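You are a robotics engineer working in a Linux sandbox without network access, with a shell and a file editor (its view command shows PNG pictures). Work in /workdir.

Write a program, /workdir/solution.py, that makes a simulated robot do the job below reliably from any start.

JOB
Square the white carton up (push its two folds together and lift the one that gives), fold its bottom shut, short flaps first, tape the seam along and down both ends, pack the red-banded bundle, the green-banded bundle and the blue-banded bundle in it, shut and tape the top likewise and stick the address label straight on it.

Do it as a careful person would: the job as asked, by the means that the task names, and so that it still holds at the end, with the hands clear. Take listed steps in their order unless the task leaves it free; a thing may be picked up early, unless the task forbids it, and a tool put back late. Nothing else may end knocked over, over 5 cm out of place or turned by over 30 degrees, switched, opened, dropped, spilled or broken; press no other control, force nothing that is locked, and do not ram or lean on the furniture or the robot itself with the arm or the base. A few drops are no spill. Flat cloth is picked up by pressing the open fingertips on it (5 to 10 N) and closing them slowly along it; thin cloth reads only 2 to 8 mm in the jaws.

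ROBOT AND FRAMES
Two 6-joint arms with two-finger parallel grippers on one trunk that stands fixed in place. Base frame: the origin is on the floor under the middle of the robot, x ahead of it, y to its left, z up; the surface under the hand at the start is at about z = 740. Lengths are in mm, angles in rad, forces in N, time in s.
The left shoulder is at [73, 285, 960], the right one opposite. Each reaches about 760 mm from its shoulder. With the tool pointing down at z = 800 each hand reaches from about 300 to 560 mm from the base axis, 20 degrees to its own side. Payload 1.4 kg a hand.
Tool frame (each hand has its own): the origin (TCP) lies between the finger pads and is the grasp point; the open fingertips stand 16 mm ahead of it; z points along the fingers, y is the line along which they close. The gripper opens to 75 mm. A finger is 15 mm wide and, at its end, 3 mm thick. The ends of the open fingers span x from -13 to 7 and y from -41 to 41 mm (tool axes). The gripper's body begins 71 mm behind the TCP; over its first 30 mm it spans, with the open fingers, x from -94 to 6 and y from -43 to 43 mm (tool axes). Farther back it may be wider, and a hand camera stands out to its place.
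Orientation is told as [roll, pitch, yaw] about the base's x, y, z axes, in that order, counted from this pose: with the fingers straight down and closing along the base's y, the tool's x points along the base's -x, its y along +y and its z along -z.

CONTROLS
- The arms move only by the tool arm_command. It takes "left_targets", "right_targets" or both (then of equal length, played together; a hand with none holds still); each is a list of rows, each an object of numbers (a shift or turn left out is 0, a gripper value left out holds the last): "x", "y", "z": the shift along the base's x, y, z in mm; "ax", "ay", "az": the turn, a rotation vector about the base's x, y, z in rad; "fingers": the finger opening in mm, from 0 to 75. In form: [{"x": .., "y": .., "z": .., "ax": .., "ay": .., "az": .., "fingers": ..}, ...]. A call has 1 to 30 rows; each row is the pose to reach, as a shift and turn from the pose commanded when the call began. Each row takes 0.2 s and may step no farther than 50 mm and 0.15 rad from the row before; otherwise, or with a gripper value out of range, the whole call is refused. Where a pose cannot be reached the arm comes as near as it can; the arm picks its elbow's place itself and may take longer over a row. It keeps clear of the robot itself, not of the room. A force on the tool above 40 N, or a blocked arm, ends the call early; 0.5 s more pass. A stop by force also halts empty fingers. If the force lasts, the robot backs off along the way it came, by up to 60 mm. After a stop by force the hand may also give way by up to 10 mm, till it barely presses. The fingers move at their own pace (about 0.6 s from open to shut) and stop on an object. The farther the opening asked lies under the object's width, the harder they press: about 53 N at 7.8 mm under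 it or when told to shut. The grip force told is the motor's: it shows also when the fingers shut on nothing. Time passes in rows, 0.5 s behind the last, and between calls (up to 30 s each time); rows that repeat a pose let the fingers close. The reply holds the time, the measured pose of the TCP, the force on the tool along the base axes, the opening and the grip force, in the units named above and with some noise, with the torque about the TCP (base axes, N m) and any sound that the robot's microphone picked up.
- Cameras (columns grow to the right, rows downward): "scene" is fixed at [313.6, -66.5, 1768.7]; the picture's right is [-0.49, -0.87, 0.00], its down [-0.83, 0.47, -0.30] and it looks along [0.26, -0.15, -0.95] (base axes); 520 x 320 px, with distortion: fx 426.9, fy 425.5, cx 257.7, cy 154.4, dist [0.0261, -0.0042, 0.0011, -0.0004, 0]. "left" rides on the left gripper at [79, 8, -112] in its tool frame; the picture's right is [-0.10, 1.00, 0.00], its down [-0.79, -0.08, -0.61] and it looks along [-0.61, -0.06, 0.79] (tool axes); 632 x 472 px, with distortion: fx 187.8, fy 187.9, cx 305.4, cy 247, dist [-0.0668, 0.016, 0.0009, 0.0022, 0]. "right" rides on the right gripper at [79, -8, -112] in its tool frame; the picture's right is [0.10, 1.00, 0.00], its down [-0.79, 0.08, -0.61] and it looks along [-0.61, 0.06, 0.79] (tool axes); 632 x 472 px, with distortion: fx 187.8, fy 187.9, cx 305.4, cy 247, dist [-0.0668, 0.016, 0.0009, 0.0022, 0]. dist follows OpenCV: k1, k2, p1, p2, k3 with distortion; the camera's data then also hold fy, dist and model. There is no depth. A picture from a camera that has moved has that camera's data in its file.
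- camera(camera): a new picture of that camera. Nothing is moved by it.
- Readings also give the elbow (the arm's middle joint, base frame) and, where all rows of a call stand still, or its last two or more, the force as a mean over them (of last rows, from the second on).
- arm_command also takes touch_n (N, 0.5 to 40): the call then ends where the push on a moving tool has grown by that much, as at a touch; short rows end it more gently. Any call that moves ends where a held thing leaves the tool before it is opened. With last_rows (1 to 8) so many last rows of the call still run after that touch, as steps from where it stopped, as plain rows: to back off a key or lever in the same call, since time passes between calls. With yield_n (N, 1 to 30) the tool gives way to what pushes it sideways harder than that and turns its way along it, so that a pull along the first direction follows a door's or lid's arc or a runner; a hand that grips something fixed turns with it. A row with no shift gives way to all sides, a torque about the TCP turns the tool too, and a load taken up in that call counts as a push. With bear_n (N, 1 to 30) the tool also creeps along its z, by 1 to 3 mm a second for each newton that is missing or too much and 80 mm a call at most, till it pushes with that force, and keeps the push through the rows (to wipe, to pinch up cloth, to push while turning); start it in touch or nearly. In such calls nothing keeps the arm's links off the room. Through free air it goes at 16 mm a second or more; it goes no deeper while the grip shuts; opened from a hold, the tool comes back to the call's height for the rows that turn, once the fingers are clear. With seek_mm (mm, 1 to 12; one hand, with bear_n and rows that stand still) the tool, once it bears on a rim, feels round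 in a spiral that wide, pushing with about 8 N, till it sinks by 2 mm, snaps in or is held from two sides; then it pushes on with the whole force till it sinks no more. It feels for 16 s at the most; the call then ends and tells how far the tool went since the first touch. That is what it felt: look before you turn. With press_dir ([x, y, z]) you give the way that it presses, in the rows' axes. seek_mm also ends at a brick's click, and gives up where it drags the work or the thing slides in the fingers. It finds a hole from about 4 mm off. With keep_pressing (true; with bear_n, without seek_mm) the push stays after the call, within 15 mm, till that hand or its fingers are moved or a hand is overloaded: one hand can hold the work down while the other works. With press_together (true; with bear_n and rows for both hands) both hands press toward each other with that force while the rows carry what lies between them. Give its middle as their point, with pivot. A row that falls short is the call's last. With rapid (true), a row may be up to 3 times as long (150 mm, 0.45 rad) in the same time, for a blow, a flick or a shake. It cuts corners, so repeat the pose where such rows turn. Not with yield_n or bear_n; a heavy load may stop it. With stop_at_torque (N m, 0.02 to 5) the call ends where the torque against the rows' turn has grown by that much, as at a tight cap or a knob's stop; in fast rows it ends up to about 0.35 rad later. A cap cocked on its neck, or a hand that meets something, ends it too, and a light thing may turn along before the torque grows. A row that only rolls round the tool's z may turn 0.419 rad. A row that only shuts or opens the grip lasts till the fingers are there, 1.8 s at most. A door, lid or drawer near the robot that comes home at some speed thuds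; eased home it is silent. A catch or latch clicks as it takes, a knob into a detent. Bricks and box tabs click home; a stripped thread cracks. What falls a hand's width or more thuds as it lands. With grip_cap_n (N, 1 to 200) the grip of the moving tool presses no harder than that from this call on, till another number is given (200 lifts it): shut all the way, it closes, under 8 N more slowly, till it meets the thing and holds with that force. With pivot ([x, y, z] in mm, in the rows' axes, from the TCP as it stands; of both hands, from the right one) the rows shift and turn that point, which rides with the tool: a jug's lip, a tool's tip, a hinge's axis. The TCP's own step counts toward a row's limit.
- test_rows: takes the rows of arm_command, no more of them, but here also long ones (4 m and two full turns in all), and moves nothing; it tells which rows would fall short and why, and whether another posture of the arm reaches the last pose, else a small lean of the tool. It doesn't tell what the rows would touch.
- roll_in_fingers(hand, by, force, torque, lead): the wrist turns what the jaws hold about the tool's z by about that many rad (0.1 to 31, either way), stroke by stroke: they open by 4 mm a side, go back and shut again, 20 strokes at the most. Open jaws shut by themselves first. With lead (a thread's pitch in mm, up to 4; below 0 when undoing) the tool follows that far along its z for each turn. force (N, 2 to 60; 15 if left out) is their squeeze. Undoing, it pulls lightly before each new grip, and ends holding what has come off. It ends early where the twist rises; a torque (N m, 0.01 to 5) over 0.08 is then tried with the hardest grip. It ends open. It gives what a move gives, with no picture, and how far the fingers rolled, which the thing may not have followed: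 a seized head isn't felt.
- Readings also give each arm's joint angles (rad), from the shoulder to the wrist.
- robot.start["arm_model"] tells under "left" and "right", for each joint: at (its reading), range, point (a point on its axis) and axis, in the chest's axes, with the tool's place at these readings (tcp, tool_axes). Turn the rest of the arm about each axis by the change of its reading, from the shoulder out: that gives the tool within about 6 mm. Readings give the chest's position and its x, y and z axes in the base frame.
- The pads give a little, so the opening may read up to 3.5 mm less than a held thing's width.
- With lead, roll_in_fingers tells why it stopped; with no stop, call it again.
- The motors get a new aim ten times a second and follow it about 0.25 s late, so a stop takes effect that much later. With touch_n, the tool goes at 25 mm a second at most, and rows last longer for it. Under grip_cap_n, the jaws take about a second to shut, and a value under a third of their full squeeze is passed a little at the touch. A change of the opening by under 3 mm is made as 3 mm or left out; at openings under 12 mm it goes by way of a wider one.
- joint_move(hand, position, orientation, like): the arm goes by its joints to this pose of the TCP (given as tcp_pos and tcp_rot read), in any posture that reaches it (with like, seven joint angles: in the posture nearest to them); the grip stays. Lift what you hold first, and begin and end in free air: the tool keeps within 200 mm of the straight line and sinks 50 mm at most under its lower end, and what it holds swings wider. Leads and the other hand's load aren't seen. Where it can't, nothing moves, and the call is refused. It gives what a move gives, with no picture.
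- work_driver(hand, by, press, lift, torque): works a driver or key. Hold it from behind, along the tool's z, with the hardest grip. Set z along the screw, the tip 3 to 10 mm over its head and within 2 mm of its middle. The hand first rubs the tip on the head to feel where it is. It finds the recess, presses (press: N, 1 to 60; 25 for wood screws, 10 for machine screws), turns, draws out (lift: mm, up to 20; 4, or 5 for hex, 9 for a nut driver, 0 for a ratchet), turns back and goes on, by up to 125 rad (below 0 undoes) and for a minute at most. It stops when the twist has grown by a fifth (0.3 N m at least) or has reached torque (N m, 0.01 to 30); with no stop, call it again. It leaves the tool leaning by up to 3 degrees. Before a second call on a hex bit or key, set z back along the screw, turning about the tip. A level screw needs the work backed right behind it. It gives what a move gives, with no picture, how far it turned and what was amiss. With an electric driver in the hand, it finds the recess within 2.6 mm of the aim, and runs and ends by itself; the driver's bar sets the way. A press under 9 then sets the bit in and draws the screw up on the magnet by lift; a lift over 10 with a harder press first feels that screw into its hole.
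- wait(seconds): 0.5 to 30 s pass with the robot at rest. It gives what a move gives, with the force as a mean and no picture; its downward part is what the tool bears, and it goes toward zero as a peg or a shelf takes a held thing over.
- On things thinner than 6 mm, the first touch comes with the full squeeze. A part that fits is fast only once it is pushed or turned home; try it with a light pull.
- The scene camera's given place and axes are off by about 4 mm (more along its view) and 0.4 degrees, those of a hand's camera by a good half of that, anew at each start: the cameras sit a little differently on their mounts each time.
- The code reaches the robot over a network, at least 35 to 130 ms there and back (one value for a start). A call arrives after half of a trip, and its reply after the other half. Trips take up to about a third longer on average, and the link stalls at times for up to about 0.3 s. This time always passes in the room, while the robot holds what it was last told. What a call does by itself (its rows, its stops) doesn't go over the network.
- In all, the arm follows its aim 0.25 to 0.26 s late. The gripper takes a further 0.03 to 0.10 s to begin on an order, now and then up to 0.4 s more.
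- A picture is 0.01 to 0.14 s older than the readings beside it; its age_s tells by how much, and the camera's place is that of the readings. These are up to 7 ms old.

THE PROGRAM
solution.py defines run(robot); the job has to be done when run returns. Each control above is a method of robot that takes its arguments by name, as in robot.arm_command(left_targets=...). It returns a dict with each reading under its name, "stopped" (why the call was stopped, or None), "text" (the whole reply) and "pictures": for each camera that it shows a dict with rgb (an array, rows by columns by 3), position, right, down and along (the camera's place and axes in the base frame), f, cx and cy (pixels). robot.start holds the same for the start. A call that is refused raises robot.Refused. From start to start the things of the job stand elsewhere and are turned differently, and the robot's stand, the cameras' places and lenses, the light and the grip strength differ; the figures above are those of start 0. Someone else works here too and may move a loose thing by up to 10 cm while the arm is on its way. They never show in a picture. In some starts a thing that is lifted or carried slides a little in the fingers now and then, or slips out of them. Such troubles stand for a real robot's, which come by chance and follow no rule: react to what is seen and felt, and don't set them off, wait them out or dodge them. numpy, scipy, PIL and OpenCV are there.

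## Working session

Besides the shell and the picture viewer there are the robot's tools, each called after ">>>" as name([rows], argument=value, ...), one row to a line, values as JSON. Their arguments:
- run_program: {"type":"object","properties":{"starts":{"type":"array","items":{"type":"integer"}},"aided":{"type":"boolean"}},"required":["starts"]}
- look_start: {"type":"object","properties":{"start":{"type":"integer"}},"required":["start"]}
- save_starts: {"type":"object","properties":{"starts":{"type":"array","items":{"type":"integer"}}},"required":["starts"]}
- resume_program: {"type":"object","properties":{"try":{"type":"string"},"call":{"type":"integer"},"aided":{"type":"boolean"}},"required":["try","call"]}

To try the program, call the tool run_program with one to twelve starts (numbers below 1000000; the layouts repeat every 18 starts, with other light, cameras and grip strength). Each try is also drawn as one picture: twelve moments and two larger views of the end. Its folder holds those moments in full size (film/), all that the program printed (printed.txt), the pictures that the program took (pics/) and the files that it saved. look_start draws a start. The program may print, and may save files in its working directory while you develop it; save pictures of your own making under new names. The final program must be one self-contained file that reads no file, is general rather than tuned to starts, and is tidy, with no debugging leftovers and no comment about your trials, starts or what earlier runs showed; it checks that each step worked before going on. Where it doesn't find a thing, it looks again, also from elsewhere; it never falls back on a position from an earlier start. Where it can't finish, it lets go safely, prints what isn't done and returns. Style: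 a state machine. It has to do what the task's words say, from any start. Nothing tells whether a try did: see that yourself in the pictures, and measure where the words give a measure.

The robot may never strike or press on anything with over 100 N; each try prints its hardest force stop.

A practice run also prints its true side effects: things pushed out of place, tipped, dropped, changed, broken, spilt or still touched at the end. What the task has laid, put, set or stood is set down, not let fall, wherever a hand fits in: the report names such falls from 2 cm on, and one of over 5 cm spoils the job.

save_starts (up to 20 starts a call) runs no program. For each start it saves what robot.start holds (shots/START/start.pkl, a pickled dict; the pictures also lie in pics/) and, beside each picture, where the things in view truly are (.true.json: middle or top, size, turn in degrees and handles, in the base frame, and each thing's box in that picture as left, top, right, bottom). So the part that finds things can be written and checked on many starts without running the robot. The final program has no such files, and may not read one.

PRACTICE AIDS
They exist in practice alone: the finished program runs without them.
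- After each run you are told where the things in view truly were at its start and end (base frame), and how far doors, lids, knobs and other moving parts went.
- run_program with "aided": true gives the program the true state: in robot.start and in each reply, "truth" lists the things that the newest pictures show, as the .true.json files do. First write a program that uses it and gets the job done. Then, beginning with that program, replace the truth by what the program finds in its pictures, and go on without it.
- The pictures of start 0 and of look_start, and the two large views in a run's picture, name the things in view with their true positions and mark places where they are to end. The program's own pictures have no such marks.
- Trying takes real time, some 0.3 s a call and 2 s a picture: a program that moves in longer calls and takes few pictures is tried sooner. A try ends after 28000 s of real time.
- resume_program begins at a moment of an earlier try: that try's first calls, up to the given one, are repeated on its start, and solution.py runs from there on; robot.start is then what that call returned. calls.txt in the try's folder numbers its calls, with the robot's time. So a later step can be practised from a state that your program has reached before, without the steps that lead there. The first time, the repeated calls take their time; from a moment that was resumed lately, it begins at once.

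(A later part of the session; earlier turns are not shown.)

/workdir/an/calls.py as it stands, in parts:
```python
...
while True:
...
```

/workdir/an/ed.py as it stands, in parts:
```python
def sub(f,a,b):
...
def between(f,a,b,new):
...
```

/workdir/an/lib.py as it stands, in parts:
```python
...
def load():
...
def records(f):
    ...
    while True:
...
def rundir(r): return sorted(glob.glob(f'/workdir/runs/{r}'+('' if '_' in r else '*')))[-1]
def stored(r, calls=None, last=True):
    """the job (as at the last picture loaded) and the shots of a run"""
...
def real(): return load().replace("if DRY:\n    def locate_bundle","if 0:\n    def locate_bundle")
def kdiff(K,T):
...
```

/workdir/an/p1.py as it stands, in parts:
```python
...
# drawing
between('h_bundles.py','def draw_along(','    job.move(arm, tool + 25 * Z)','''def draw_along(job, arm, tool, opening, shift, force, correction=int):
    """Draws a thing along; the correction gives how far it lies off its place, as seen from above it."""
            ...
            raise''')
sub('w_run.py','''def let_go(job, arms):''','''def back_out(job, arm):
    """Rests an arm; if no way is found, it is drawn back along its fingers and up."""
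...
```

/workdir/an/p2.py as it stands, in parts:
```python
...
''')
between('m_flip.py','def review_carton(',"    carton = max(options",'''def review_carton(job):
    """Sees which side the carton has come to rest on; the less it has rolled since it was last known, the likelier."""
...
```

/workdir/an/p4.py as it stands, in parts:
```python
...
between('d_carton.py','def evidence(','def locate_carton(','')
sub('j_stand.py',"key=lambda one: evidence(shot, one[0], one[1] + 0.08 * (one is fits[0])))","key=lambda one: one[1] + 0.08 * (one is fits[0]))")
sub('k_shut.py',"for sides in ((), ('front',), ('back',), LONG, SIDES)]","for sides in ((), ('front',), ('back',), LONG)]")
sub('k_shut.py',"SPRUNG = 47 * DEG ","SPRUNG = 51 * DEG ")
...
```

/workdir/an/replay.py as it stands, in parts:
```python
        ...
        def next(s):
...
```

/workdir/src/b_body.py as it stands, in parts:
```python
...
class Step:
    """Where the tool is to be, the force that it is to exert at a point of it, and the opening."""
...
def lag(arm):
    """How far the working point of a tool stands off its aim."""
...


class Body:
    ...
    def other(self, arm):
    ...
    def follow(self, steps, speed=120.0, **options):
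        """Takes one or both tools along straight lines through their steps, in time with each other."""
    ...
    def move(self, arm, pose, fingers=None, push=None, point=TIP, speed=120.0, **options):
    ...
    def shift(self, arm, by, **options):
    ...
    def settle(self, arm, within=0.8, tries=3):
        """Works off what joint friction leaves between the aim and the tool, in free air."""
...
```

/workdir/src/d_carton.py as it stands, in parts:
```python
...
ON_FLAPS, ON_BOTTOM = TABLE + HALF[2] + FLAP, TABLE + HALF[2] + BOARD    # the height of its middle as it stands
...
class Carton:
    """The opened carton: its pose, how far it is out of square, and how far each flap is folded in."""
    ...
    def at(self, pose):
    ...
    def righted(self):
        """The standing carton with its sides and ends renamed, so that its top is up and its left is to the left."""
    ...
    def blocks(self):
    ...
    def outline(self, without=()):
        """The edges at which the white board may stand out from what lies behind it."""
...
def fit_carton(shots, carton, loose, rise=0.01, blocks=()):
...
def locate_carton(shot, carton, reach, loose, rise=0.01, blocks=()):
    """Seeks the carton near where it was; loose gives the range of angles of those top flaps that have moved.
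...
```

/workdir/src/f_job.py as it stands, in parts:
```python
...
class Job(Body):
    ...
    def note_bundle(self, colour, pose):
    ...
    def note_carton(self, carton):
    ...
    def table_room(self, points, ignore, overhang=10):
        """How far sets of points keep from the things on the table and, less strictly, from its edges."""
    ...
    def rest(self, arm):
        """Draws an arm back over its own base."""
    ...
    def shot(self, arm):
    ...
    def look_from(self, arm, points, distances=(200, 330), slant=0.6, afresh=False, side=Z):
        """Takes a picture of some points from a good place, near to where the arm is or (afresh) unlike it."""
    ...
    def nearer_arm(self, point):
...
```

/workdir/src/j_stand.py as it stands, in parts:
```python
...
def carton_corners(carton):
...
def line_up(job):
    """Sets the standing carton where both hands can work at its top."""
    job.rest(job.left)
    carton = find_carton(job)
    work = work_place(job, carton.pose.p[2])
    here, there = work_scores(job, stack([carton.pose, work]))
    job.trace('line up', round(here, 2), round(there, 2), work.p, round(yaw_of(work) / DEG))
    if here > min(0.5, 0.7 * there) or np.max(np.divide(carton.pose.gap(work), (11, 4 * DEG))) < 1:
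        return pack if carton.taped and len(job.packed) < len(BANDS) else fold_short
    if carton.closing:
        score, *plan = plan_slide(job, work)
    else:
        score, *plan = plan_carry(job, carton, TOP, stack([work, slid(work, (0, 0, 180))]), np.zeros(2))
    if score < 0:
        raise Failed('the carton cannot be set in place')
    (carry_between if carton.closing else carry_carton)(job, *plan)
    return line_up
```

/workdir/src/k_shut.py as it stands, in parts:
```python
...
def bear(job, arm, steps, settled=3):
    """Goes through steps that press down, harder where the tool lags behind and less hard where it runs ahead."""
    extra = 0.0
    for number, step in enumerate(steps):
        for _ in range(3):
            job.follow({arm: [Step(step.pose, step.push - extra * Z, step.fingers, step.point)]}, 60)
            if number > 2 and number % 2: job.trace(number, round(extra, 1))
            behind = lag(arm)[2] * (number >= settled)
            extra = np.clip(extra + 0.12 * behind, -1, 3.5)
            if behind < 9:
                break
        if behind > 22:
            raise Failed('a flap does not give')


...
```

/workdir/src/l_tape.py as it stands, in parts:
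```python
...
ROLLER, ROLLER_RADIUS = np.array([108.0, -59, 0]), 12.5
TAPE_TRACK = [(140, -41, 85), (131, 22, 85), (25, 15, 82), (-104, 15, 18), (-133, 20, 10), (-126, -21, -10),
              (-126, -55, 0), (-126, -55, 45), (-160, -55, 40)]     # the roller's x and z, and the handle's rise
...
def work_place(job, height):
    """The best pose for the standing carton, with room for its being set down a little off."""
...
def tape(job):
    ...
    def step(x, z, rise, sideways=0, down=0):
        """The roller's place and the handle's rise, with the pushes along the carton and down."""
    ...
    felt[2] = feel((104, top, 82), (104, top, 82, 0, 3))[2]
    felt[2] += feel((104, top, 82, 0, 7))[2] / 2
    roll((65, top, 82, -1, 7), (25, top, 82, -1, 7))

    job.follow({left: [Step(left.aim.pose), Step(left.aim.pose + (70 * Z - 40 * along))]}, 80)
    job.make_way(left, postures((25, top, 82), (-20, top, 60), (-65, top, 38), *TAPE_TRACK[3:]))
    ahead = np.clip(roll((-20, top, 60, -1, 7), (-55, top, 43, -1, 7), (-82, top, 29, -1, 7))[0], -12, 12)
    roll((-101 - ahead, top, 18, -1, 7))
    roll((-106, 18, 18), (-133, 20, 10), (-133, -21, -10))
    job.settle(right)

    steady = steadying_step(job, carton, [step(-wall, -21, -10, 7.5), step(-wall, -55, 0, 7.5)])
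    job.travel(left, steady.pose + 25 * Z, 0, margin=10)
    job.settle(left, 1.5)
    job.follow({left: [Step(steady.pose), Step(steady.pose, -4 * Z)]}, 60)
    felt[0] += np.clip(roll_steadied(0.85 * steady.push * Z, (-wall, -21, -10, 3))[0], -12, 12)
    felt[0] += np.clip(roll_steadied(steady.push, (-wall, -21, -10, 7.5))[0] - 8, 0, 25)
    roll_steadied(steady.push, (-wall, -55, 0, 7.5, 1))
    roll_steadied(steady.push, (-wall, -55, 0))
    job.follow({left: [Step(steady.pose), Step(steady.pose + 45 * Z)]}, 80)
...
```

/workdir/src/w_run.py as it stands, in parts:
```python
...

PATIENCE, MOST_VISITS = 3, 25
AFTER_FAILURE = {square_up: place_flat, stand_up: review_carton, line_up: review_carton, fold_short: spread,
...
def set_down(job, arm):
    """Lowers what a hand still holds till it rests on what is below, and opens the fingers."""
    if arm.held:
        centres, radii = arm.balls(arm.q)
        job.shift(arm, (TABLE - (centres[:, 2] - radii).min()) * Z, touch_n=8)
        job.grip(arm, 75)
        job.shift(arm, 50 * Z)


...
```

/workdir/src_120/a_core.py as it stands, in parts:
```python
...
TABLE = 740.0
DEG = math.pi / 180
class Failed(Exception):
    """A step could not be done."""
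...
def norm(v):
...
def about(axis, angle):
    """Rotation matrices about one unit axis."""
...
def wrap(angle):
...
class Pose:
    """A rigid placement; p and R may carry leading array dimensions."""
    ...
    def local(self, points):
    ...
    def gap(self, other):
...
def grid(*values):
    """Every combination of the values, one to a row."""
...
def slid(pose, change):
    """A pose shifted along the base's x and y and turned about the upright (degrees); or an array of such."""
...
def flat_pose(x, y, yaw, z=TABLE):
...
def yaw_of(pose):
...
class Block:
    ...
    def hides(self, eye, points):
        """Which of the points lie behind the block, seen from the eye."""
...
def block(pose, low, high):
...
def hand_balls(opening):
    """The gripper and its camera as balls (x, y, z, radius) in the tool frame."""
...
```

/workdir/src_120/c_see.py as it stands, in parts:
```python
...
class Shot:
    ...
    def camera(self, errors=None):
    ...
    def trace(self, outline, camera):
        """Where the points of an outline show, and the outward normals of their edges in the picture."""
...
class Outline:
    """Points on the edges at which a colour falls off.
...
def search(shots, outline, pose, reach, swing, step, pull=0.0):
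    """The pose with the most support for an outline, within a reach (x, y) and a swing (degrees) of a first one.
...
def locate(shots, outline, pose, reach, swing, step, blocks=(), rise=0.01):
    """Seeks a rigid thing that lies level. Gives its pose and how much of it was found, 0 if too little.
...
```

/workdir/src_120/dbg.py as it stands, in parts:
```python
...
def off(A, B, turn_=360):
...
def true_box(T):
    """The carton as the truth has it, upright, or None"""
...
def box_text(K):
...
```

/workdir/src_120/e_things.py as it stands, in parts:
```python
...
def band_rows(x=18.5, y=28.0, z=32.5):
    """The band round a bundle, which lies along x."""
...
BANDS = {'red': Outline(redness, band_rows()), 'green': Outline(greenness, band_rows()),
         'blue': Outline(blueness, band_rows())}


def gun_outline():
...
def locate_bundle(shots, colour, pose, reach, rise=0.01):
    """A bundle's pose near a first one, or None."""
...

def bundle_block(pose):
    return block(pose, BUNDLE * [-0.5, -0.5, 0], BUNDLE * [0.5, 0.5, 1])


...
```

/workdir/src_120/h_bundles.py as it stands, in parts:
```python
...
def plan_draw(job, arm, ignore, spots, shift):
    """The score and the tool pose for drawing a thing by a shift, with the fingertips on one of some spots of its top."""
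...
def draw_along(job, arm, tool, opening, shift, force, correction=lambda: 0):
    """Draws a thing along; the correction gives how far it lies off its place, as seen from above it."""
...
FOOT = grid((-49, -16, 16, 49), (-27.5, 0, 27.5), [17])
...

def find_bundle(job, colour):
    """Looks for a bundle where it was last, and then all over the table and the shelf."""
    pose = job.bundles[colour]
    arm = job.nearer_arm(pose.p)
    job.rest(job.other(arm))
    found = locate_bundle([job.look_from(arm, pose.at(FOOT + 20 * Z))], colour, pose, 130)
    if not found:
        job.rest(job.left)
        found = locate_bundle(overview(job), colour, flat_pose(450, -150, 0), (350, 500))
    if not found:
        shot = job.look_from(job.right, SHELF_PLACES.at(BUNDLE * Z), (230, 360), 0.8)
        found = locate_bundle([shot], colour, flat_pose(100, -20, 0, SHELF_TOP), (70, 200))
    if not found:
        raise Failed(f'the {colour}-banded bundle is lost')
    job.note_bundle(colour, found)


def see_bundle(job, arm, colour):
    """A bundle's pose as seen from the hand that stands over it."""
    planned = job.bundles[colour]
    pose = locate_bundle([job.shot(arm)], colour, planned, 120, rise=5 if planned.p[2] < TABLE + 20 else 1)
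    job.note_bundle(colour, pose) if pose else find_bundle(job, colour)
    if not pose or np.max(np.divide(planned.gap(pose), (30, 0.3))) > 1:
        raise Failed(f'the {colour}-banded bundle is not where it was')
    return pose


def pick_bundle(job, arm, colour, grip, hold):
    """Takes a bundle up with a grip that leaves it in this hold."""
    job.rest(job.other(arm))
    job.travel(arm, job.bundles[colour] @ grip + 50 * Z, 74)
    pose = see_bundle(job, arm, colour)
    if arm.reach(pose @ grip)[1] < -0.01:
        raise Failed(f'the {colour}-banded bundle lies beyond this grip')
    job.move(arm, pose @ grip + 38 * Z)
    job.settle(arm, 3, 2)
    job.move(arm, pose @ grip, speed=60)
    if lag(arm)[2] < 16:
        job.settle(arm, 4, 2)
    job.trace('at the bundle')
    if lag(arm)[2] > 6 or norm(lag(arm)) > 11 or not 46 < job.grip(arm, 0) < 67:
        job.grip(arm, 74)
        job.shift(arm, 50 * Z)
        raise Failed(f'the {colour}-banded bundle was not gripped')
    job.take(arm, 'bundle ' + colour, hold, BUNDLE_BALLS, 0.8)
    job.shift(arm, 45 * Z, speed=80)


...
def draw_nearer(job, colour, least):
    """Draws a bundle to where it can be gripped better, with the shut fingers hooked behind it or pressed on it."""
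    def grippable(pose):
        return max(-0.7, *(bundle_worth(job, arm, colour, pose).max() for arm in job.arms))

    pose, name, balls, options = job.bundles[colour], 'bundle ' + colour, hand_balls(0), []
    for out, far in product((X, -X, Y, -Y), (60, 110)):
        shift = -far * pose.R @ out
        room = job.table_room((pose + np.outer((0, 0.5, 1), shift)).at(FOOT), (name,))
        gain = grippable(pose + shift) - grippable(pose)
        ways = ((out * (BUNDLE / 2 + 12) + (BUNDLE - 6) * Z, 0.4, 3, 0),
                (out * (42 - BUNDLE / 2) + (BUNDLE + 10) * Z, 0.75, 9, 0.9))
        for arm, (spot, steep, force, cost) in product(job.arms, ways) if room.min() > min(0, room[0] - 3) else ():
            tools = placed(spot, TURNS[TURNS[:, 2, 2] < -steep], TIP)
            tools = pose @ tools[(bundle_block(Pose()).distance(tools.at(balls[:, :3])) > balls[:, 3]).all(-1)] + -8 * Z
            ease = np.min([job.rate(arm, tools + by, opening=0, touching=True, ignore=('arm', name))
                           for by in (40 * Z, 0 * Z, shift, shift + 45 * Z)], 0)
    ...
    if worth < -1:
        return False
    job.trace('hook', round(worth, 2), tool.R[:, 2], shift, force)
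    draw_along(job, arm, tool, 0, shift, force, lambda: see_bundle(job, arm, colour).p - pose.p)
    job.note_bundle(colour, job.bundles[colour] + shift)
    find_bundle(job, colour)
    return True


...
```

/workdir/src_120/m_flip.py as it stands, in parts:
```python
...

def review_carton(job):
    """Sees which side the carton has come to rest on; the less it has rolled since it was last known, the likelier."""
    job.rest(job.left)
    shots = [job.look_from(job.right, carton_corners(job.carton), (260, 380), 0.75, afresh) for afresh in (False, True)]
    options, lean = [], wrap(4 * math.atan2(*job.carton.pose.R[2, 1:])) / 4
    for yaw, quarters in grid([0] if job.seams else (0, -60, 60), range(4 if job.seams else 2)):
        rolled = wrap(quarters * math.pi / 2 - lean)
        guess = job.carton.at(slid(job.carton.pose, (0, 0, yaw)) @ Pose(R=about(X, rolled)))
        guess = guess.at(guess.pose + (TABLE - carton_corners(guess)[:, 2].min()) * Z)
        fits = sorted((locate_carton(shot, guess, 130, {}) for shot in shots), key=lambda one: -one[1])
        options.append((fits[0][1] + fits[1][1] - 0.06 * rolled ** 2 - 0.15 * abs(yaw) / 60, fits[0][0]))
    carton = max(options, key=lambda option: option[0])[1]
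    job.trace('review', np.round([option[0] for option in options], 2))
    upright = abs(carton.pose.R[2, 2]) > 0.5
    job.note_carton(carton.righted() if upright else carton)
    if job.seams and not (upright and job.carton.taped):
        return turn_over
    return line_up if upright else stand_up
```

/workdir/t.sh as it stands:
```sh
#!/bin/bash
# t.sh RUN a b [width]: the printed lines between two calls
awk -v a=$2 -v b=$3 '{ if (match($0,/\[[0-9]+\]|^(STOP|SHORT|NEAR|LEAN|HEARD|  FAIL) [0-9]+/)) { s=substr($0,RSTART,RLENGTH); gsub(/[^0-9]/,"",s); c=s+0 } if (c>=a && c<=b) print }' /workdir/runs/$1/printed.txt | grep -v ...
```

```bash
cd /workdir; ./t.sh 121_start173 86 200 150 | sed -E 's/\| \[[^|]*\|/|/' | grep -v "^shelve:" ; python3 an/calls.py 121_start173 101 109 l | cut -c1-120; python3 an/calls.py 121_start168 102 108 l | cut -c1-120; ./t.sh 121_start171 108 125 150 | sed -E 's/\| \[[^|]*\|/|/' | grep -v "^shelve:"
```

```text
 [87] at the bundle | l-1,-1,-1 r-1,0,-0
 locate 96 1.00 
[96] -> shelve t=0 real=256
 locate 98 0.98 
 [101] at the bundle | l-1,1,0 r-1,0,-0
SHORT 106 left row 9 (row 9: the arm would meet the robot's body; short by 7.0 mm and 0.017 rad)
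 FAIL 108 Failed no free way for the left arm at: shelve:1712 < bring_on:1698 < to_shelf:1645 < move_bundle:1633
NEAR 113 left wall 1
NEAR 114 left wall 2
 locate 118 0.76 
[119] -> shelve t=236 real=331
 locate 121 0.98 
 [126] at the bundle | l1,3,-0 r-1,0,-0
 FAIL 130 Failed no free way for the left arm at: shelve:1712 < bring_on:1698 < to_shelf:1645 < move_bundle:1633
 locate 140 0.95 
[141] -> shelve t=276 real=377
 locate 143 1.00 
 [147] at the bundle | l-1,1,0 r-0,0,-0
 locate 154 0.95 
[154] -> shelve t=0 real=395
 locate 156 1.00 
 [159] at the bundle | l-0,-1,1 r-0,0,-0
 locate 166 0.88 
[166] -> shelve t=0 real=423
 [166] hook 1.09 [ 0.17 -0. -0.99] [-29.58 -59. 0. ] 3 | l-0,3,-2 r-0,1,-1
 locate 168 0.00 
 locate 170 1.00 
 FAIL 170 Failed the red-banded bundle is not where it was at: shelve:1712 < bring_on:1698 < draw_nearer:1686 < draw_along:1495
[173] -> shelve t=342 real=481
 [173] hook 1.09 [ 0.17 -0. -0.99] [-28.98 -59.3 0. ] 3 | no box | l1,-1,1 r0,0,0
 locate 175 0.00 
 locate 177 0.80 
 FAIL 177 Failed the red-banded bundle is not where it was at: shelve:1712 < bring_on:1698 < draw_nearer:1686 < draw_along:1495
[180] -> shelve t=369 real=542
 locate 182 1.00 
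 [185] at the bundle | l1,-2,1 r-0,0,-0
 locate 194 0.86 
[194] -> shelve t=0 real=572
[194] -> place_flat t=0 real=572
 locate 197 0.85 
 [197] flat [ 306.12 -162.2 740. ] -137 -2.48 0.98 | l2,-0,3 r2,-1,1
101 t196.8 l[682 89 773] F[1 0 0] o72.2
102 t198.6 l[684 88 773] F[2 -0 1] o57.7
103 t200.0 l[681 90 808] F[-0 1 -2] o57.7
104 t203.5 l[291 -227 904] F[1 -2 -1] o57.5
105 t205.6 l[130 -146 942] F[1 -6 -0] o57.5
106 t210.7 l[94 -112 919] F[-1 1 -1] o57.5
107 t211.6 l[95 -113 919] F[-1 -3 -0] o57.5
108 t212.8 l[118 -118 930] F[-0 -0 -1] o57.5
109 t216.9 l[118 -118 930] F[-0 -1 -1] o57.5
102 t181.8 l[510 81 767] F[-4 5 2] o72.3
103 t183.0 l[510 81 767] F[-2 1 1] o54.3
104 t184.4 l[509 82 806] F[3 -4 -2] o54.3
105 t187.2 l[291 -215 900] F[1 -10 0] o54.3
106 t190.6 l[158 -121 949] F[1 -2 -1] o54.3
107 t192.0 l[238 -98 959] F[0 4 -1] o54.3
108 t195.5 l[238 -98 959] F[-1 0 -0] o54.3
[109] -> shelve t=0 real=310
 [109] hook 1.16 [ 0.61 0.17 -0.77] [-120.91 4.57 0. ] 9 | l-2,-1,2 r4,-1,-0
 locate 111 0.67 
STOP 114 row 25 (right hand): the arm was blocked; 
 FAIL 116 Stopped a move was cut short: row 25 (right hand): the arm was blocked;  at: shelve:1712 < bring_on:1698 < draw_nearer:1686 < draw_along:149
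[119] -> shelve t=243 real=344
 [119] hook 1.12 [ 0.61 0.17 -0.77] [-120.92 4.47 0. ] 9 | no box | l-0,-0,0 r2,-0,-0
 locate 121 1.00 
 FAIL 121 Failed the green-banded bundle is not where it was at: shelve:1712 < bring_on:1698 < draw_nearer:1686 < draw_along:1495
[124] -> shelve t=258 real=368
 locate 126 1.00 
```

```bash
cd /workdir; for x in "423 430" "584 596" "708 724"; do ./t.sh 121_start170 $x 170; done; python3 an/calls.py 121_start170 588 594 l | cut -c1-100; python3 an/calls.py 121_start170 714 722 l | cut -c1-100; cat > an/v4.py <<'EOF'
exec(open('/workdir/an/lib.py').read()); exec(load())
from collections import Counter
for d in sorted(glob.glob('/workdir/runs/1[12][018]_*')):
    if not d.split('/')[-1][:3] in ('118','120','121'): continue
    L=records(d+'/log.pkl'); out=[]
    for i in range(60,min(260,len(L))):
        r,p=L[i],L[i-1]
        if 'left_opening' in r and 'left_opening' in p and 46<p['left_opening']<66 and r['left_opening']>70 and r['left_tcp_pos'][0]<170: out.append(np.round(r['left_tcp_pos'][:2]).tolist())
    n=open(d+'/printed.txt').read().count('FAIL') and sum('no free way for the left' in l and 'FAIL' in l for l in open(d+'/printed.txt'))
    if out or n: print(d.split('/')[-1],out,n)
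EOF
python3 an/v4.py
```

```text
 [426] -126.0 -21.0 -10.0 3.0 | [ 373. -244. 866.] yaw -97 th 93 L90 R90 F90 B90 | l-0,-0,1 r4,-7,-2
STOP 427 row 4 (left hand): the arm was blocked (hand on something outside); 
 [585] 3 0.0 | [ 409. -224. 793.] yaw -95 th 87 L41 R-0 F1 B1 | l2,-3,2 r0,0,-0
 [587] 5 -1.0 | [ 411. -224. 793.] yaw -96 th 87 L71 R-0 F1 B0 | l-1,-3,-1 r0,0,-0
 [591] 7 2.5 | [ 412. -224. 793.] yaw -97 th 87 L88 R-0 F1 B0 | l4,1,6 r0,0,-0
STOP 592 row 3 (left hand): the arm was blocked (hand on something outside); 
 FAIL 594 Stopped a move was cut short: row 3 (left hand): the arm was blocked (hand on something outside);  at: fold_short:2200 < bear:2148 < follow:520
fold_short: a move was cut short: row 3 (left hand): the arm was blocked (hand on something outside); 
 [717] 3 0.0 | [ 413. -248. 792.] yaw -94 th 87 L90 R90 F90 B12 | l1,6,2 r7,-3,-9
STOP 719 row 2 (left hand): the arm was blocked (hand on something outside); 
 FAIL 722 Stopped a move was cut short: row 2 (left hand): the arm was blocked (hand on something outside);  at: fold_long:2248 < fold_down:2213 < bear:2148 < follow:520
fold_long: a move was cut short: row 2 (left hand): the arm was blocked (hand on something outside); 
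588 t1145.6 l[404 -209 853] F[-3 4 8] o0.0
589 t1146.8 l[404 -209 852] F[-7 8 13] o0.0
590 t1147.8 l[403 -210 852] F[-1 2 13] o0.0
591 t1149.0 l[402 -208 839] F[2 -4 6] o0.0
592 t1150.6 l[404 -214 835] F[-0 -0 1] o0.0
593 t1151.4 l[405 -217 840] F[3 -3 1] o0.0
594 t1152.2 l[405 -217 839] F[-0 -0 1] o0.0
714 t1374.9 l[471 -234 975] F[2 -2 2] o74.8
715 t1376.6 l[470 -235 973] F[1 -1 7] o74.5
716 t1378.0 l[461 -234 971] F[-1 1 8] o74.2
717 t1379.3 l[446 -233 968] F[3 -3 10] o74.2
718 t1380.5 l[431 -232 962] F[4 -3 11] o73.9
719 t1382.2 l[403 -230 955] F[-0 -1 -0] o74.8
720 t1383.0 l[404 -232 960] F[-3 3 2] o74.8
721 t1383.8 l[405 -231 960] F[0 -1 2] o74.8
722 t1385.5 l[405 -231 960] F[0 -1 -0] o74.8
118_start128 [[125.0, -11.0]] 0
118_start131 [[118.0, 96.0], [115.0, 2.0]] 0
118_start132 [[113.0, -106.0]] 0
118_start134 [[122.0, 94.0]] 2
118_start135 [[120.0, -10.0]] 0
118_start136 [[112.0, -20.0]] 0
118_start138 [[124.0, -13.0]] 0
118_start139 [[121.0, 68.0]] 0
118_start140 [[116.0, -10.0], [115.0, -106.0]] 0
118_start141 [[118.0, -30.0], [122.0, 66.0]] 0
118_start142 [[116.0, 87.0], [113.0, -7.0]] 0
120_start146 [[125.0, -12.0]] 0
120_start147 [[101.0, 76.0], [123.0, -22.0]] 0
120_start149 [[117.0, 96.0], [115.0, 4.0], [92.0, -89.0]] 0
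120_start150 [[113.0, 82.0], [113.0, -105.0]] 0
120_start151 [[117.0, 87.0], [115.0, -10.0], [92.0, -108.0]] 0
120_start152 [[127.0, 95.0]] 0
120_start156 [[122.0, -16.0]] 0
120_start157 [[121.0, 66.0]] 0
120_start158 [[115.0, -106.0]] 0
121_start163 [[113.0, -106.0], [114.0, -19.0]] 0
121_start164 [[125.0, -11.0]] 0
121_start165 [[103.0, 75.0], [125.0, -23.0]] 0
121_start167 [[118.0, 96.0], [116.0, 3.0], [93.0, -90.0]] 0
121_start168 [[114.0, 82.0], [115.0, -106.0]] 2
121_start170 [[127.0, 94.0]] 0
121_start171 [[121.0, -11.0]] 0
121_start172 [[113.0, -22.0]] 0
121_start173 [[117.0, 74.0], [116.0, -22.0], [114.0, -116.0]] 2
121_start177 [[119.0, -31.0], [123.0, 67.0]] 0
121_start178 [[116.0, 86.0], [114.0, -6.0]] 0
```

```bash
cd /workdir; cp -r src src_121; cat an/ed.py; cat src/n_pack.py | sed -n 1,70p; cat > an/v5.py <<'EOF'
exec(open('/workdir/an/lib.py').read()); exec(real())
job,(s,)=stored('121_start168',[246]); T=true_box(s.truth); K=job.carton
print('prior',kdiff(K,T))
for c in (246,248):
  _,(s,)=stored('121_start168',[c])
  for reach in (45,):
    for skew in (-10,-6,-2,2,6,10,14,18):
        G=Carton(K.pose,skew*DEG,K.angles)
        firm = Carton(Pose(), G.skew, K.angles).outline([]); points, eye = K.pose.at(firm.points), s.camera().p
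        firm = firm[~np.any([part.hides(eye, points) for part in K.blocks().values()], 0)]
        pose = search([s], firm, K.pose, reach, reach / 4, min(reach / 3, 10), 12 / reach ** 2)
        f,p=fit_carton([s],Carton(pose,G.skew,K.angles),{})
        print(c,skew,kdiff(f,T),round(p,2))
  f,p=fit_carton([s],T,{}); print('from truth',kdiff(f,T),round(p,2))
EOF
python3 an/v5.py
```

```text
def sub(f,a,b):
    f='/workdir/src/'+f; s=open(f).read(); assert s.count(a)==1,(f,a,s.count(a)); open(f,'w').write(s.replace(a,b))
def between(f,a,b,new):
    f='/workdir/src/'+f; s=open(f).read(); i=s.index(a); j=s.index(b,i) if b else len(s); open(f,'w').write(s[:i]+new+s[j:])


# ---------------------------------------------------------------- packing

FLOOR = Pose((2 * BOARD - HALF[2]) * Z, about(Z, math.pi))      # in the carton's frame, x to its left
PACKING = dict(zip(BANDS, ([(40, 186, 16), (42, 150, 12), (48, 100, 9), (54, 45, 8), (53, 8, 8)],
                           [(-40, 186, 16), (-42, 150, 13), (-48, 100, 12), (-55, 42, 12), (-50, 9, 12)],
                           [(0, 186, 16), (0, 150, 12), (0, 100, 8), (0, 39, 6)])))     # x, z and roll, from the top


def packing_path(colour):
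    """A bundle's poses on its way into the carton: to the left end, to the right end, or on top of those two."""
    return stack([FLOOR @ Pose([x, -8, z], about(X, -roll * DEG)) for x, z, roll in PACKING[colour]])


def pack(job):
    """Lays the next bundle in the carton."""
    arm, colour = job.right, next(colour for colour in BANDS if colour not in job.packed)
    bundles, grips = packing_path(colour), PACK_GRIPS[colour]
    if 'bundle ' + colour not in job.things:
        if is_packed(job, colour):
            return line_up
        find_bundle(job, colour)
    scores = grip_scores(job, arm, colour, job.bundles[colour], grips)
    job.trace(colour, scores)
    if scores.max() < 0.1:
        bring_on(job, [colour])
        return pack
    pick_bundle(job, arm, colour, grips[scores.argmax()], grips[0])
    carry_bundle(job, arm, job.carton.pose @ bundles[0] @ grips[0] + 28 * Z, 28)
    job.see_hold(arm, BANDS[colour], grips[0], BUNDLE_BALLS, (24, 15))
    slide = arm.grasp.p - grips[0].p
    sight = unit(grips[0].at(arm.mount.p) - BUNDLE * Z)     # along this line the picture tells little
    slide -= sight * (sight @ slide)
    arm.hold(grips[0] + slide, BUNDLE_BALLS, 0.8)
    if norm(slide) > 8:
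        raise Failed(f'the {colour}-banded bundle has slid in the fingers')
    carton = sight_carton(job, job.shot(arm), 9, rise=4)
    if not carton:
        raise Failed('the carton is not where it was')
    path = carton.pose @ bundles @ grips[0]
    job.move(arm, path[0])
    job.settle(arm, 2)
    for stage in range(1, len(path.p)):
        job.move(arm, path[stage], speed=60)
        job.trace(stage)
        if lag(arm)[2] > 12:
            job.follow({arm: [Step(pose) for pose in path[stage - 1::-1]]}, 80)
            raise Failed(f'the {colour}-banded bundle does not go in')
    job.grip(arm, 66)
    job.follow({arm: [Step(pose) for pose in path[-2::-1]]}, 80)
    if not is_packed(job, colour):
        raise Failed(f'the {colour}-banded bundle does not lie in the carton')
    return pack if len(job.packed) < len(BANDS) else line_up


def is_packed(job, colour):
    """Sees and notes whether a bundle lies in its place in the carton, low enough for the flaps to shut."""
    for number in range(3):
        carton = glance(job, job.right)
        place = carton.pose @ Pose(packing_path(colour).p[-1] - 7 * Z)
        shot = job.look_from(job.right, place.at(FOOT), slant=0.9, afresh=True) if number else job.shot(job.right)
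        found = locate_bundle([shot], colour, place, 30, rise=10)
        job.trace('in', found and carton.pose.local(found.p))
        if found and found.p[2] + BUNDLE[2] < carton.lid.p[2]:
            job.packed.append(colour)
            break
    return colour in job.packed
prior (-4 -17 0 y-6.5 s-7 2 -0 0 -0)
246 -10 (-22 -25 0 y0.1 s-25 2 1 2 -0) 0.83
246 -6 (-21 -24 0 y0.0 s-24 2 -0 1 -0) 0.89
246 -2 (-19 -22 0 y0.0 s-22 2 -0 3 -0) 0.8
246 2 (-5 -8 0 y0.3 s-8 3 -0 2 -0) 0.68
246 6 (-1 -4 0 y0.1 s-3 2 -0 1 -0) 0.9
246 10 (1 -2 0 y0.0 s-1 2 0 2 -0) 0.81
246 14 (1 -2 0 y-0.0 s-1 2 -0 2 -0) 0.78
246 18 (1 -1 0 y0.1 s0 2 0 2 -0) 0.77
from truth (-0 -3 0 y0.2 s-1 2 0 2 0) 0.79
248 -10 (-18 -22 0 y-0.2 s-21 2 1 3 -0) 0.52
248 -6 (-14 -18 0 y-0.3 s-18 2 -0 1 -0) 0.39
248 -2 (-11 -16 0 y-0.3 s-15 2 -0 1 -0) 0.44
248 2 (-9 -14 0 y-0.2 s-11 2 -0 1 -0) 0.41
248 6 (-3 -7 0 y-0.2 s-6 2 -0 1 -0) 0.48
248 10 (2 -3 0 y-0.0 s-1 2 0 0 -0) 0.77
248 14 (2 -4 0 y-0.1 s-1 2 0 2 -0) 0.78
248 18 (2 -4 0 y-0.1 s-1 2 0 2 -0) 0.75
from truth (1 -3 -0 y-0.3 s-0 0 1 2 0) 0.61
```

```bash
cd /workdir; cat > an/e20.py <<'EOF'
exec(open('/workdir/an/ed.py').read())
s=open('/workdir/src/l_tape.py').read()
s=s.replace('(-126, -21, -10)','(-126, -17, -10)').replace('(-133, -21, -10)','(-133, -17, -10)').replace('-wall, -21, -10','-wall, -17, -10')
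open('/workdir/src/l_tape.py','w').write(s)
sub('w_run.py','PATIENCE, MOST_VISITS = 3, 25','PATIENCE, MOST_VISITS = 5, 25')
sub('e_things.py',"""         'blue': Outline(blueness, band_rows())}
""","""         'blue': Outline(blueness, band_rows())}
TIPPED_BANDS = {name: Outline(band.colour, band_rows(y=17.0, z=55.5)) for name, band in BANDS.items()}
""")
sub('e_things.py',"""def bundle_block(pose):""",'''def locate_tipped(shots, colour, pose, reach):
    """A bundle's pose if it stands on its side rather than lies flat, else None."""
    (found, part), (_, flat) = (locate(shots, bands[colour], pose, reach, 90, 9, rise=5) for bands in (TIPPED_BANDS, BANDS))
    return found if part > max(0.6, flat + 0.1) else None


def bundle_block(pose):''')
sub('h_bundles.py','''def find_bundle(job, colour):
    """Looks for a bundle where it was last, and then all over the table and the shelf."""
    pose = job.bundles[colour]
    arm = job.nearer_arm(pose.p)
    job.rest(job.other(arm))
    found = locate_bundle([job.look_from(arm, pose.at(FOOT + 20 * Z))], colour, pose, 130)
''','''def tip_flat(job, colour, pose):
    """Tips a bundle that stands on its side flat again, by drawing the shut fingers across its top."""
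    name, options = 'bundle ' + colour, []
    job.things[name] = block(pose, (-49, -17, 0), (49, 17, 55))
    for arm, way in product(job.arms, (pose.R[:, 1], -pose.R[:, 1])):
        ease, tool = plan_draw(job, arm, ('arm', name), [pose.p + 4 * way + 55 * Z], 70 * way)
        room = job.table_room((pose + 45 * way).at(FOOT), (name,))
        options.append((ease + min(room, 20) / 30 - way[0] / 10, arm, tool, way))
    score, arm, tool, way = max(options, key=lambda option: option[0])
    job.trace('tip flat', round(score, 2), way)
    if score < -2:
        raise Failed(f'the {colour}-banded bundle stands on its side')
    draw_along(job, arm, tool, 0, 70 * way, 4)
    job.note_bundle(colour, pose + 45 * way)


def find_bundle(job, colour):
    """Looks for a bundle where it was last, and then all over the table and the shelf."""
    for _ in range(3):
        pose = job.bundles[colour]
        arm = job.nearer_arm(pose.p)
        job.rest(job.other(arm))
        shots = [job.look_from(arm, pose.at(FOOT + 20 * Z), (170, 260))]
        tipped = locate_tipped(shots, colour, pose, 130)
        if not tipped:
            break
        tip_flat(job, colour, tipped + (pose.p - tipped.p) * Z)
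    found = locate_bundle(shots, colour, pose, 130)
''')
sub('h_bundles.py','''    job.note_bundle(colour, pose) if pose else find_bundle(job, colour)
    if not pose or np.max(np.divide(planned.gap(pose), (30, 0.3))) > 1:
        raise Failed(f'the {colour}-banded bundle is not where it was')
    return pose
''','''    job.note_bundle(colour, pose or planned)
    if not pose or np.max(np.divide(planned.gap(pose), (30, 0.3))) > 1:
        find_bundle(job, colour)
        raise Failed(f'the {colour}-banded bundle is not where it was')
    return pose
''')
sub('h_bundles.py','''    job.settle(arm, 3, 2)
    job.move(arm, pose @ grip, speed=60)
''','''    job.settle(arm, 3, 2)
    job.settle(arm, 5.5)
    job.move(arm, pose @ grip, speed=60)
''')
sub('h_bundles.py','''        job.shift(arm, 50 * Z)
        raise Failed(f'the {colour}-banded bundle was not gripped')''','''        job.shift(arm, 60 * Z)
        find_bundle(job, colour)
        raise Failed(f'the {colour}-banded bundle was not gripped')''')
sub('h_bundles.py','''    pose, name, balls, options = job.bundles[colour], 'bundle ' + colour, hand_balls(0), []
''','''    def correction():
        seen = locate_bundle([job.shot(arm)], colour, pose, 25, rise=5)
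        return (seen or pose).p - pose.p

    pose, name, balls, options = job.bundles[colour], 'bundle ' + colour, hand_balls(0), []
''')
sub('h_bundles.py','''force, lambda: see_bundle(job, arm, colour).p - pose.p)
    job.note_bundle(colour, job.bundles[colour] + shift)''','''force, correction)
    job.note_bundle(colour, pose + shift)''')
sub('k_shut.py','''    for number, step in enumerate(steps):
        for _ in range(3):
            job.follow({arm: [Step(step.pose, step.push - extra * Z, step.fingers, step.point)]}, 60)
            if number > 2 and number % 2: job.trace(number, round(extra, 1))
            behind = lag(arm)[2] * (number >= settled)
            extra = np.clip(extra + 0.12 * behind, -1, 3.5)
''','''    for number, step in enumerate(steps):
        for _ in range(3):
            try:
                job.follow({arm: [Step(step.pose, step.push - extra * Z, step.fingers, step.point)]}, 60)
            except Stopped:         # as when a crease gives suddenly
                behind, extra = math.inf, extra - 1.5
                continue
            if number > 2 and number % 2: job.trace(number, round(extra, 1))
            behind = lag(arm)[2] * (number >= settled)
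            extra = np.clip(extra + 0.12 * behind, -1, 3.5)
''')
EOF
python3 an/e20.py; grep -n "\-17, -10" src/l_tape.py | cut -c1-150
cat > an/v6.py <<'EOF'
exec(open('/workdir/an/lib.py').read()); exec(real())
import re
def tr(*a,**k): pass
for r in sys.argv[1:]:
    d=rundir(r); recs=records(d+'/shots.pkl')
    for call,name,pic,fz,T in recs:
        if not 68<call<200: continue
        job,(s,)=stored(r,[call])
        if job.left.held or job.right.held: continue
        for c,P in job.bundles.items():
            t=T.get(c+'-banded bundle')
            loc=s.camera().local(P.p)
            if not t or norm(loc)>330 or loc[2]<0.75*norm(loc): continue
            (f,a),(g,b)=(locate([s],B[c],P,60,90,9,rise=5) for B in (TIPPED_BANDS,BANDS))
            if a>0.45 or t.get('tilt',0)>20: print(r[-3:],call,c,round(norm(loc)),'tilt',t.get('tilt'),'tipped %.2f flat %.2f'%(a,b), off(f,flat_pose(*t['centre'][:2],t['yaw']*DEG),180), 'FALSE' if a>max(.6,b+.1) and t.get('tilt',0)<20 else '')
EOF
(timeout 280 python3 an/v6.py 121_start164 121_start173 121_start163 > /tmp/o1 2>&1 &  timeout 280 python3 an/v6.py 121_start168 121_start179 121_start171 > /tmp/o2 2>&1; wait); cat /tmp/o1 /tmp/o2 | cut -c1-110
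```

```text
6:TAPE_TRACK = [(140, -41, 85), (131, 22, 85), (25, 15, 82), (-104, 15, 18), (-133, 20, 10), (-126, -17, -10),
159:    roll((-106, 18, 18), (-133, 20, 10), (-133, -17, -10))
162:    steady = steadying_step(job, carton, [step(-wall, -17, -10, 7.5), step(-wall, -55, 0, 7.5)])
166:    felt[0] += np.clip(roll_steadied(0.85 * steady.push * Z, (-wall, -17, -10, 3))[0], -12, 12)
167:    felt[0] += np.clip(roll_steadied(steady.push, (-wall, -17, -10, 7.5))[0] - 8, 0, 25)
164 85 red 213 tilt 0 tipped 0.63 flat 1.00 (-16 -6 6.6) 
164 88 green 204 tilt 0 tipped 0.63 flat 1.00 (-10 -13 -0.8) 
164 102 red 225 tilt 0 tipped 0.48 flat 0.98 (-19 -5 -0.3) 
164 102 green 198 tilt 0 tipped 0.45 flat 0.95 (-12 12 -1.6) 
164 104 blue 197 tilt 0 tipped 0.53 flat 1.00 (-24 1 0.1) 
164 118 blue 191 tilt 90 tipped 1.00 flat 0.50 (-13 -4 -0.8) 
164 123 blue 192 tilt 90 tipped 0.86 flat 0.77 (-16 -5 -1.4) 
164 128 blue 193 tilt 90 tipped 1.00 flat 0.50 (-14 -3 -0.8) 
173 71 green 201 tilt 0 tipped 0.67 flat 1.00 (-17 -8 -1.0) 
173 82 green 202 tilt 0 tipped 0.57 flat 1.00 (-20 -0 0.0) 
173 84 red 238 tilt 0 tipped 0.73 flat 1.00 (-22 3 0.4) 
173 84 blue 208 tilt 0 tipped 0.60 flat 1.00 (-12 11 0.6) 
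173 96 blue 204 tilt 0 tipped 0.50 flat 1.00 (-13 -7 -0.3) 
173 98 red 167 tilt 0 tipped 0.57 flat 0.98 (-34 42 0.1) 
173 156 red 205 tilt 0 tipped 0.67 flat 1.00 (-4 -4 -0.1) 
173 170 red 256 tilt 0 tipped 0.48 flat 0.98 (-10 -1 -0.7) 
173 177 red 255 tilt 0 tipped 0.62 flat 0.88 (-18 5 -1.6) 
173 182 red 204 tilt 0 tipped 0.60 flat 1.00 (-10 -10 0.2) 
173 194 red 199 tilt 0 tipped 0.70 flat 0.95 (-8 13 -2.9) 
163 72 red 166 tilt 0 tipped 0.60 flat 0.98 (-40 30 -0.8) 
163 86 red 161 tilt 0 tipped 0.50 flat 0.60 (45 11 -0.4) 
163 88 blue 221 tilt 0 tipped 0.73 flat 1.00 (-10 14 1.7) 
163 101 red 234 tilt 0 tipped 1.00 flat 1.00 (-6 14 -0.4) 
163 101 green 205 tilt 0 tipped 0.50 flat 1.00 (-5 -6 -0.3) 
163 116 blue 178 tilt 0 tipped 0.63 flat 1.00 (-19 11 -0.3) 
168 70 red 206 tilt 0 tipped 0.63 flat 1.00 (4 10 -0.5) 
168 82 red 201 tilt 0 tipped 0.73 flat 1.00 (2 -12 -0.2) 
168 97 red 235 tilt 0 tipped 0.52 flat 0.91 (-3 8 -12.5) 
168 97 green 199 tilt 0 tipped 0.67 flat 1.00 (-8 -2 -0.4) 
168 115 blue 201 tilt 0 tipped 0.60 flat 1.00 (-4 1 0.3) 
168 118 blue 215 tilt 0 tipped 0.60 flat 1.00 (-5 -0 0.3) 
168 149 blue 197 tilt 0 tipped 0.70 flat 1.00 (-14 0 -0.3) 
168 161 blue 176 tilt 0 tipped 0.62 flat 0.86 (-10 -1 -0.2) 
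168 193 blue 197 tilt 0 tipped 0.60 flat 1.00 (-6 11 -0.1) 
179 82 red 190 tilt 0 tipped 0.67 flat 0.86 (15 1 0.4) 
179 84 green 194 tilt 0 tipped 0.63 flat 1.00 (-17 1 -0.9) 
179 99 green 195 tilt 0 tipped 0.60 flat 1.00 (-16 -9 0.3) 
179 111 green 188 tilt 0 tipped 0.73 flat 1.00 (-3 -13 -0.2) 
179 118 blue 185 tilt 0 tipped 0.67 flat 1.00 (-18 7 -0.8) 
179 130 red 212 tilt 0 tipped 0.46 flat 0.98 (-14 -23 5.9) 
179 130 green 298 tilt 0 tipped 0.48 flat 0.50 (-11 -22 3.7) 
179 130 blue 183 tilt 0 tipped 0.63 flat 1.00 (-20 -4 -1.4) 
171 71 red 202 tilt 0 tipped 0.57 flat 1.00 (-18 -10 -0.7) 
171 83 red 197 tilt 0 tipped 0.73 flat 1.00 (-5 10 -0.5) 
171 98 blue 183 tilt 0 tipped 0.73 flat 1.00 (4 7 -0.5) 
171 111 green 219 tilt 0 tipped 0.52 flat 0.67 (-15 8 89.9) 
```

```bash
cd /workdir; cat > an/e21.py <<'EOF'
exec(open('/workdir/an/ed.py').read())
sub('e_things.py','max(0.6, flat + 0.1)','max(0.75, flat + 0.03)')
sub('k_shut.py','math.inf, extra - 1.5','math.inf, min(extra, 0)')
between('m_flip.py','def review_carton(job):',None,'''def review_carton(job):
    """Sees which side the carton has come to rest on; the less it has rolled since it was last known, the likelier."""
    def rated(pose, doubt):
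        guess = job.carton.at(pose)
        guess = guess.at(pose + (TABLE - carton_corners(guess)[:, 2].min()) * Z)
        fits = sorted((locate_carton(shot, guess, 130, {}) for shot in shots), key=lambda one: -one[1])
        return fits[0][1] + fits[1][1] - doubt, fits[0][0]

    job.rest(job.left)
    shots = [job.look_from(job.right, carton_corners(job.carton), (260, 380), 0.75, afresh) for afresh in (False, True)]
    last, options = job.carton.pose, []
    last = Pose(last.p, about(Z, yaw_of(last)) @ about(X, math.atan2(*last.R[2, 1:])))
    for yaw, quarters in grid([0] if job.seams else (0, -60, 60), range(4 if job.seams else 2)):
        rolled = wrap(quarters * math.pi / 2 - wrap(4 * math.atan2(*last.R[2, 1:])) / 4)
        options.append(rated(slid(last, (0, 0, yaw)) @ Pose(R=about(X, rolled)), 0.06 * rolled ** 2 + abs(yaw) / 400))
    score, carton = max(options, key=lambda option: option[0])
    for axis, tilt in product((X, Y), (-13, -7, 7, 13)) if score < 0.85 else ():        # it may stand on something
        options.append(rated(carton.pose @ Pose(R=about(axis, tilt * DEG)), 0.2))
    carton = max(options, key=lambda option: option[0])[1]
    job.trace('review', np.round([option[0] for option in options], 2))
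    upright = abs(carton.pose.R[2, 2]) > 0.5
    job.note_carton(carton.righted() if upright else carton)
    if job.seams and not (upright and job.carton.taped):
        return turn_over
    return line_up if upright else stand_up
''')
sub('j_stand.py','work = work_place(job, carton.pose.p[2])','work = work_place(job, ON_BOTTOM if carton.taped else ON_FLAPS)')
EOF
python3 an/e21.py; cat > an/v7.py <<'EOF'
exec(open('/workdir/an/lib.py').read()); exec(real())
import time
r=sys.argv[1]; calls=[int(c) for c in sys.argv[2:]]
job,shots=stored(r,calls); T=true_box(shots[-1].truth); print('truth',box_text(T)); print('prior',box_text(job.carton))
it=iter(shots); job.look_from=lambda *a,**k: next(it); job.rest=lambda a: None; job.trace=lambda *a: print(*a)
t=time.time(); print(review_carton(job).__name__, box_text(job.carton), round(time.time()-t))
EOF
grep -h "\] review" runs/12[01]_*/printed.txt | sed 's/  */ /g' | cut -d'|' -f1 | tr '\n' ' '; python3 an/v7.py 121_start168 298 300; sed -n 1,150p src/a_core.py | grep -n -A8 "def yaw_of\|def slid"
```

```text
 [426] review [ 0.63 -0.15 0.17 0.16]   [496] review [ 0.78 -0.15 0.72 -0.15]   [409] review [ 0.53 -0.15 0.44 -0.15]   [405] review [0.96 0.23 0.22 0.97]   [424] review [0.27 1.71 0.4 0.97]   [446] review [1.14 0.4 0.3 0.68]   [442] review [1.19 0.65 0.15 0.79]   [402] review [0.88 0.7 0.4 0.35]   [200] review [1.18 0.09 0.46 0.05 0.31 0.03]   [542] review [ 0.28 0.39 0.1 0.15 0.42 -0.3 ]   [401] review [ 1.32 0.67 -0.01 0.97]   [506] review [1.23 0.16 0.2 0.18]   [518] review [ 0.54 -0.15 0.29 -0.15]   [180] review [ 1.91 0.02 0.3 0.04 0.28 -0.05]   [467] review [1.05 0.28 0.45 0.29]   [374] review [1.08 0.21 0.32 0.2 ]   [381] review [ 0.24 -0.15 0.62 -0.15]   [403] review [ 0.29 -0.15 0.81 -0.15]   [426] review [ 0.82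 -0.15 0.33 -0.15]   [401] review [ 1.18 -0.15 0.49 -0.15]   [263] review [ 0.95 0.05 0.24 -0.07 0.32 -0.08]   [300] review [0.67 0.42 0.37 0.19 0.27 0.27]   [483] review [ 0.7 0.12 0.09 -0.15]   [391] review [1.39 0.45 0.31 0.75]   [383] review [ 0.75 0.13 -0.23 0.32]   [475] review [0.98 0.21 0.35 0.25]   [441] review [1.1 0.94 0.38 0.72]   [467] review [1.33 0.19 0.58 0.31]  truth [ 441. -232.  881.] yaw -98 [-0.    0.24  0.97] th 104 L-0 R1 F1 B-1
prior [ 449. -235.  868.] yaw -98  th 96 L0 R0 F0 B0 f4
review [0.67 0.42 0.37 0.19 0.27 0.27 0.52 0.39 1.03 1.12 0.28 0.37 0.41 0.31]
line_up [ 441. -234.  880.] yaw -98 [0.   0.22 0.97] th 101 L1 R1 F2 B-0 f4 90
131:def slid(pose, change):
132-    """A pose shifted along the base's x and y and turned about the upright (degrees); or an array of such."""
133-    change = np.asarray(change, float)
134-    return Pose(pose.p + change[..., :3] * [1, 1, 0], about(Z, change[..., 2] * DEG) @ pose.R)
135-
136-
137-def flat_pose(x, y, yaw, z=TABLE):
138-    return Pose([x, y, z], about(Z, yaw))
139-
--
141:def yaw_of(pose):
142-    return math.atan2(pose.R[1, 0], pose.R[0, 0])
143-
144-
145-class Block:
146-    """An oriented box that the arms keep clear of."""
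147-
148-    def __init__(self, pose, size):
149-        self.pose, self.half = pose, np.asarray(size, float) / 2
```

```bash
cd /workdir; python3 - <<'EOF'
exec(open('/workdir/an/ed.py').read())
sub('m_flip.py',"""if score < 0.85 else ():        # it may stand on something
        options.append(rated(carton.pose @ Pose(R=about(axis, tilt * DEG)), 0.2))""","""if score < 0.85 and not job.seams else ():    # it may stand on something
        options.append(rated(carton.pose @ Pose(R=about(axis, tilt * DEG)), 0.25))""")
EOF
grep "\] review" runs/12[01]_*/printed.txt | sed 's/  */ /g; s/runs.//; s/.printed.txt//; s/_start/:/' | cut -d'|' -f1,2 | sed -E 's/th [0-9]+ .*//' | cut -c1-130
```

```text
120:144: [426] review [ 0.63 -0.15 0.17 0.16] | [ 472. -180. 793.] yaw -91 
120:147: [496] review [ 0.78 -0.15 0.72 -0.15] | [ 393. -220. 793.] yaw -102 
120:148: [409] review [ 0.53 -0.15 0.44 -0.15] | [ 401. -223. 793.] yaw -97 
120:149: [405] review [0.96 0.23 0.22 0.97] | [ 391. -166. 793.] yaw -95 
120:149: [424] review [0.27 1.71 0.4 0.97] | [ 439. -174. 819.] yaw 87 [ 0. -1. 0.] 
120:149: [446] review [1.14 0.4 0.3 0.68] | [ 416. -144. 793.] yaw -95 
120:150: [442] review [1.19 0.65 0.15 0.79] | [ 411. -223. 793.] yaw -95 
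120:151: [402] review [0.88 0.7 0.4 0.35] | [ 436. -140. 793.] yaw -90 
120:152: [200] review [1.18 0.09 0.46 0.05 0.31 0.03] | [ 387. -118. 817.] yaw -131 [-0. -1. -0.] 
120:152: [542] review [ 0.28 0.39 0.1 0.15 0.42 -0.3 ] | [ 379. -212. 866.] yaw -101 
120:156: [401] review [ 1.32 0.67 -0.01 0.97] | [ 460. -169. 793.] yaw -90 
120:157: [506] review [1.23 0.16 0.2 0.18] | [ 384. -223. 793.] yaw -102 
120:158: [518] review [ 0.54 -0.15 0.29 -0.15] | [ 414. -225. 793.] yaw -96 
120:161: [180] review [ 1.91 0.02 0.3 0.04 0.28 -0.05] | [ 395. -189. 818.] yaw -133 [ 0. -1. -0.] 
120:161: [467] review [1.05 0.28 0.45 0.29] | [ 454. -173. 793.] yaw -90 
121:163: [374] review [1.08 0.21 0.32 0.2 ] | [ 442. -175. 793.] yaw -96 
121:165: [381] review [ 0.24 -0.15 0.62 -0.15] | [ 395. -222. 793.] yaw -99 
121:165: [403] review [ 0.29 -0.15 0.81 -0.15] | [ 388. -219. 866.] yaw -104 
121:165: [426] review [ 0.82 -0.15 0.33 -0.15] | [ 386. -222. 793.] yaw -103 
121:167: [401] review [ 1.18 -0.15 0.49 -0.15] | [ 401. -149. 793.] yaw -92 
121:168: [263] review [ 0.95 0.05 0.24 -0.07 0.32 -0.08] | [ 364. -116. 816.] yaw -137 [ 0. -1. 0.] 
121:168: [300] review [0.67 0.42 0.37 0.19 0.27 0.27] | [ 441. -232. 881.] yaw -98 [-0. 0.24 0.97] 
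121:170: [483] review [ 0.7 0.12 0.09 -0.15] | [ 401. -219. 793.] yaw -101 
121:171: [391] review [1.39 0.45 0.31 0.75] | [ 443. -159. 793.] yaw -93 
121:172: [383] review [ 0.75 0.13 -0.23 0.32] | [ 436. -174. 793.] yaw -96 
121:173: [475] review [0.98 0.21 0.35 0.25] | [ 481. -160. 793.] yaw -87 
121:177: [441] review [1.1 0.94 0.38 0.72] | [ 431. -222. 793.] yaw -95 
121:178: [467] review [1.33 0.19 0.58 0.31] | [ 397. -224. 793.] yaw -99 
```

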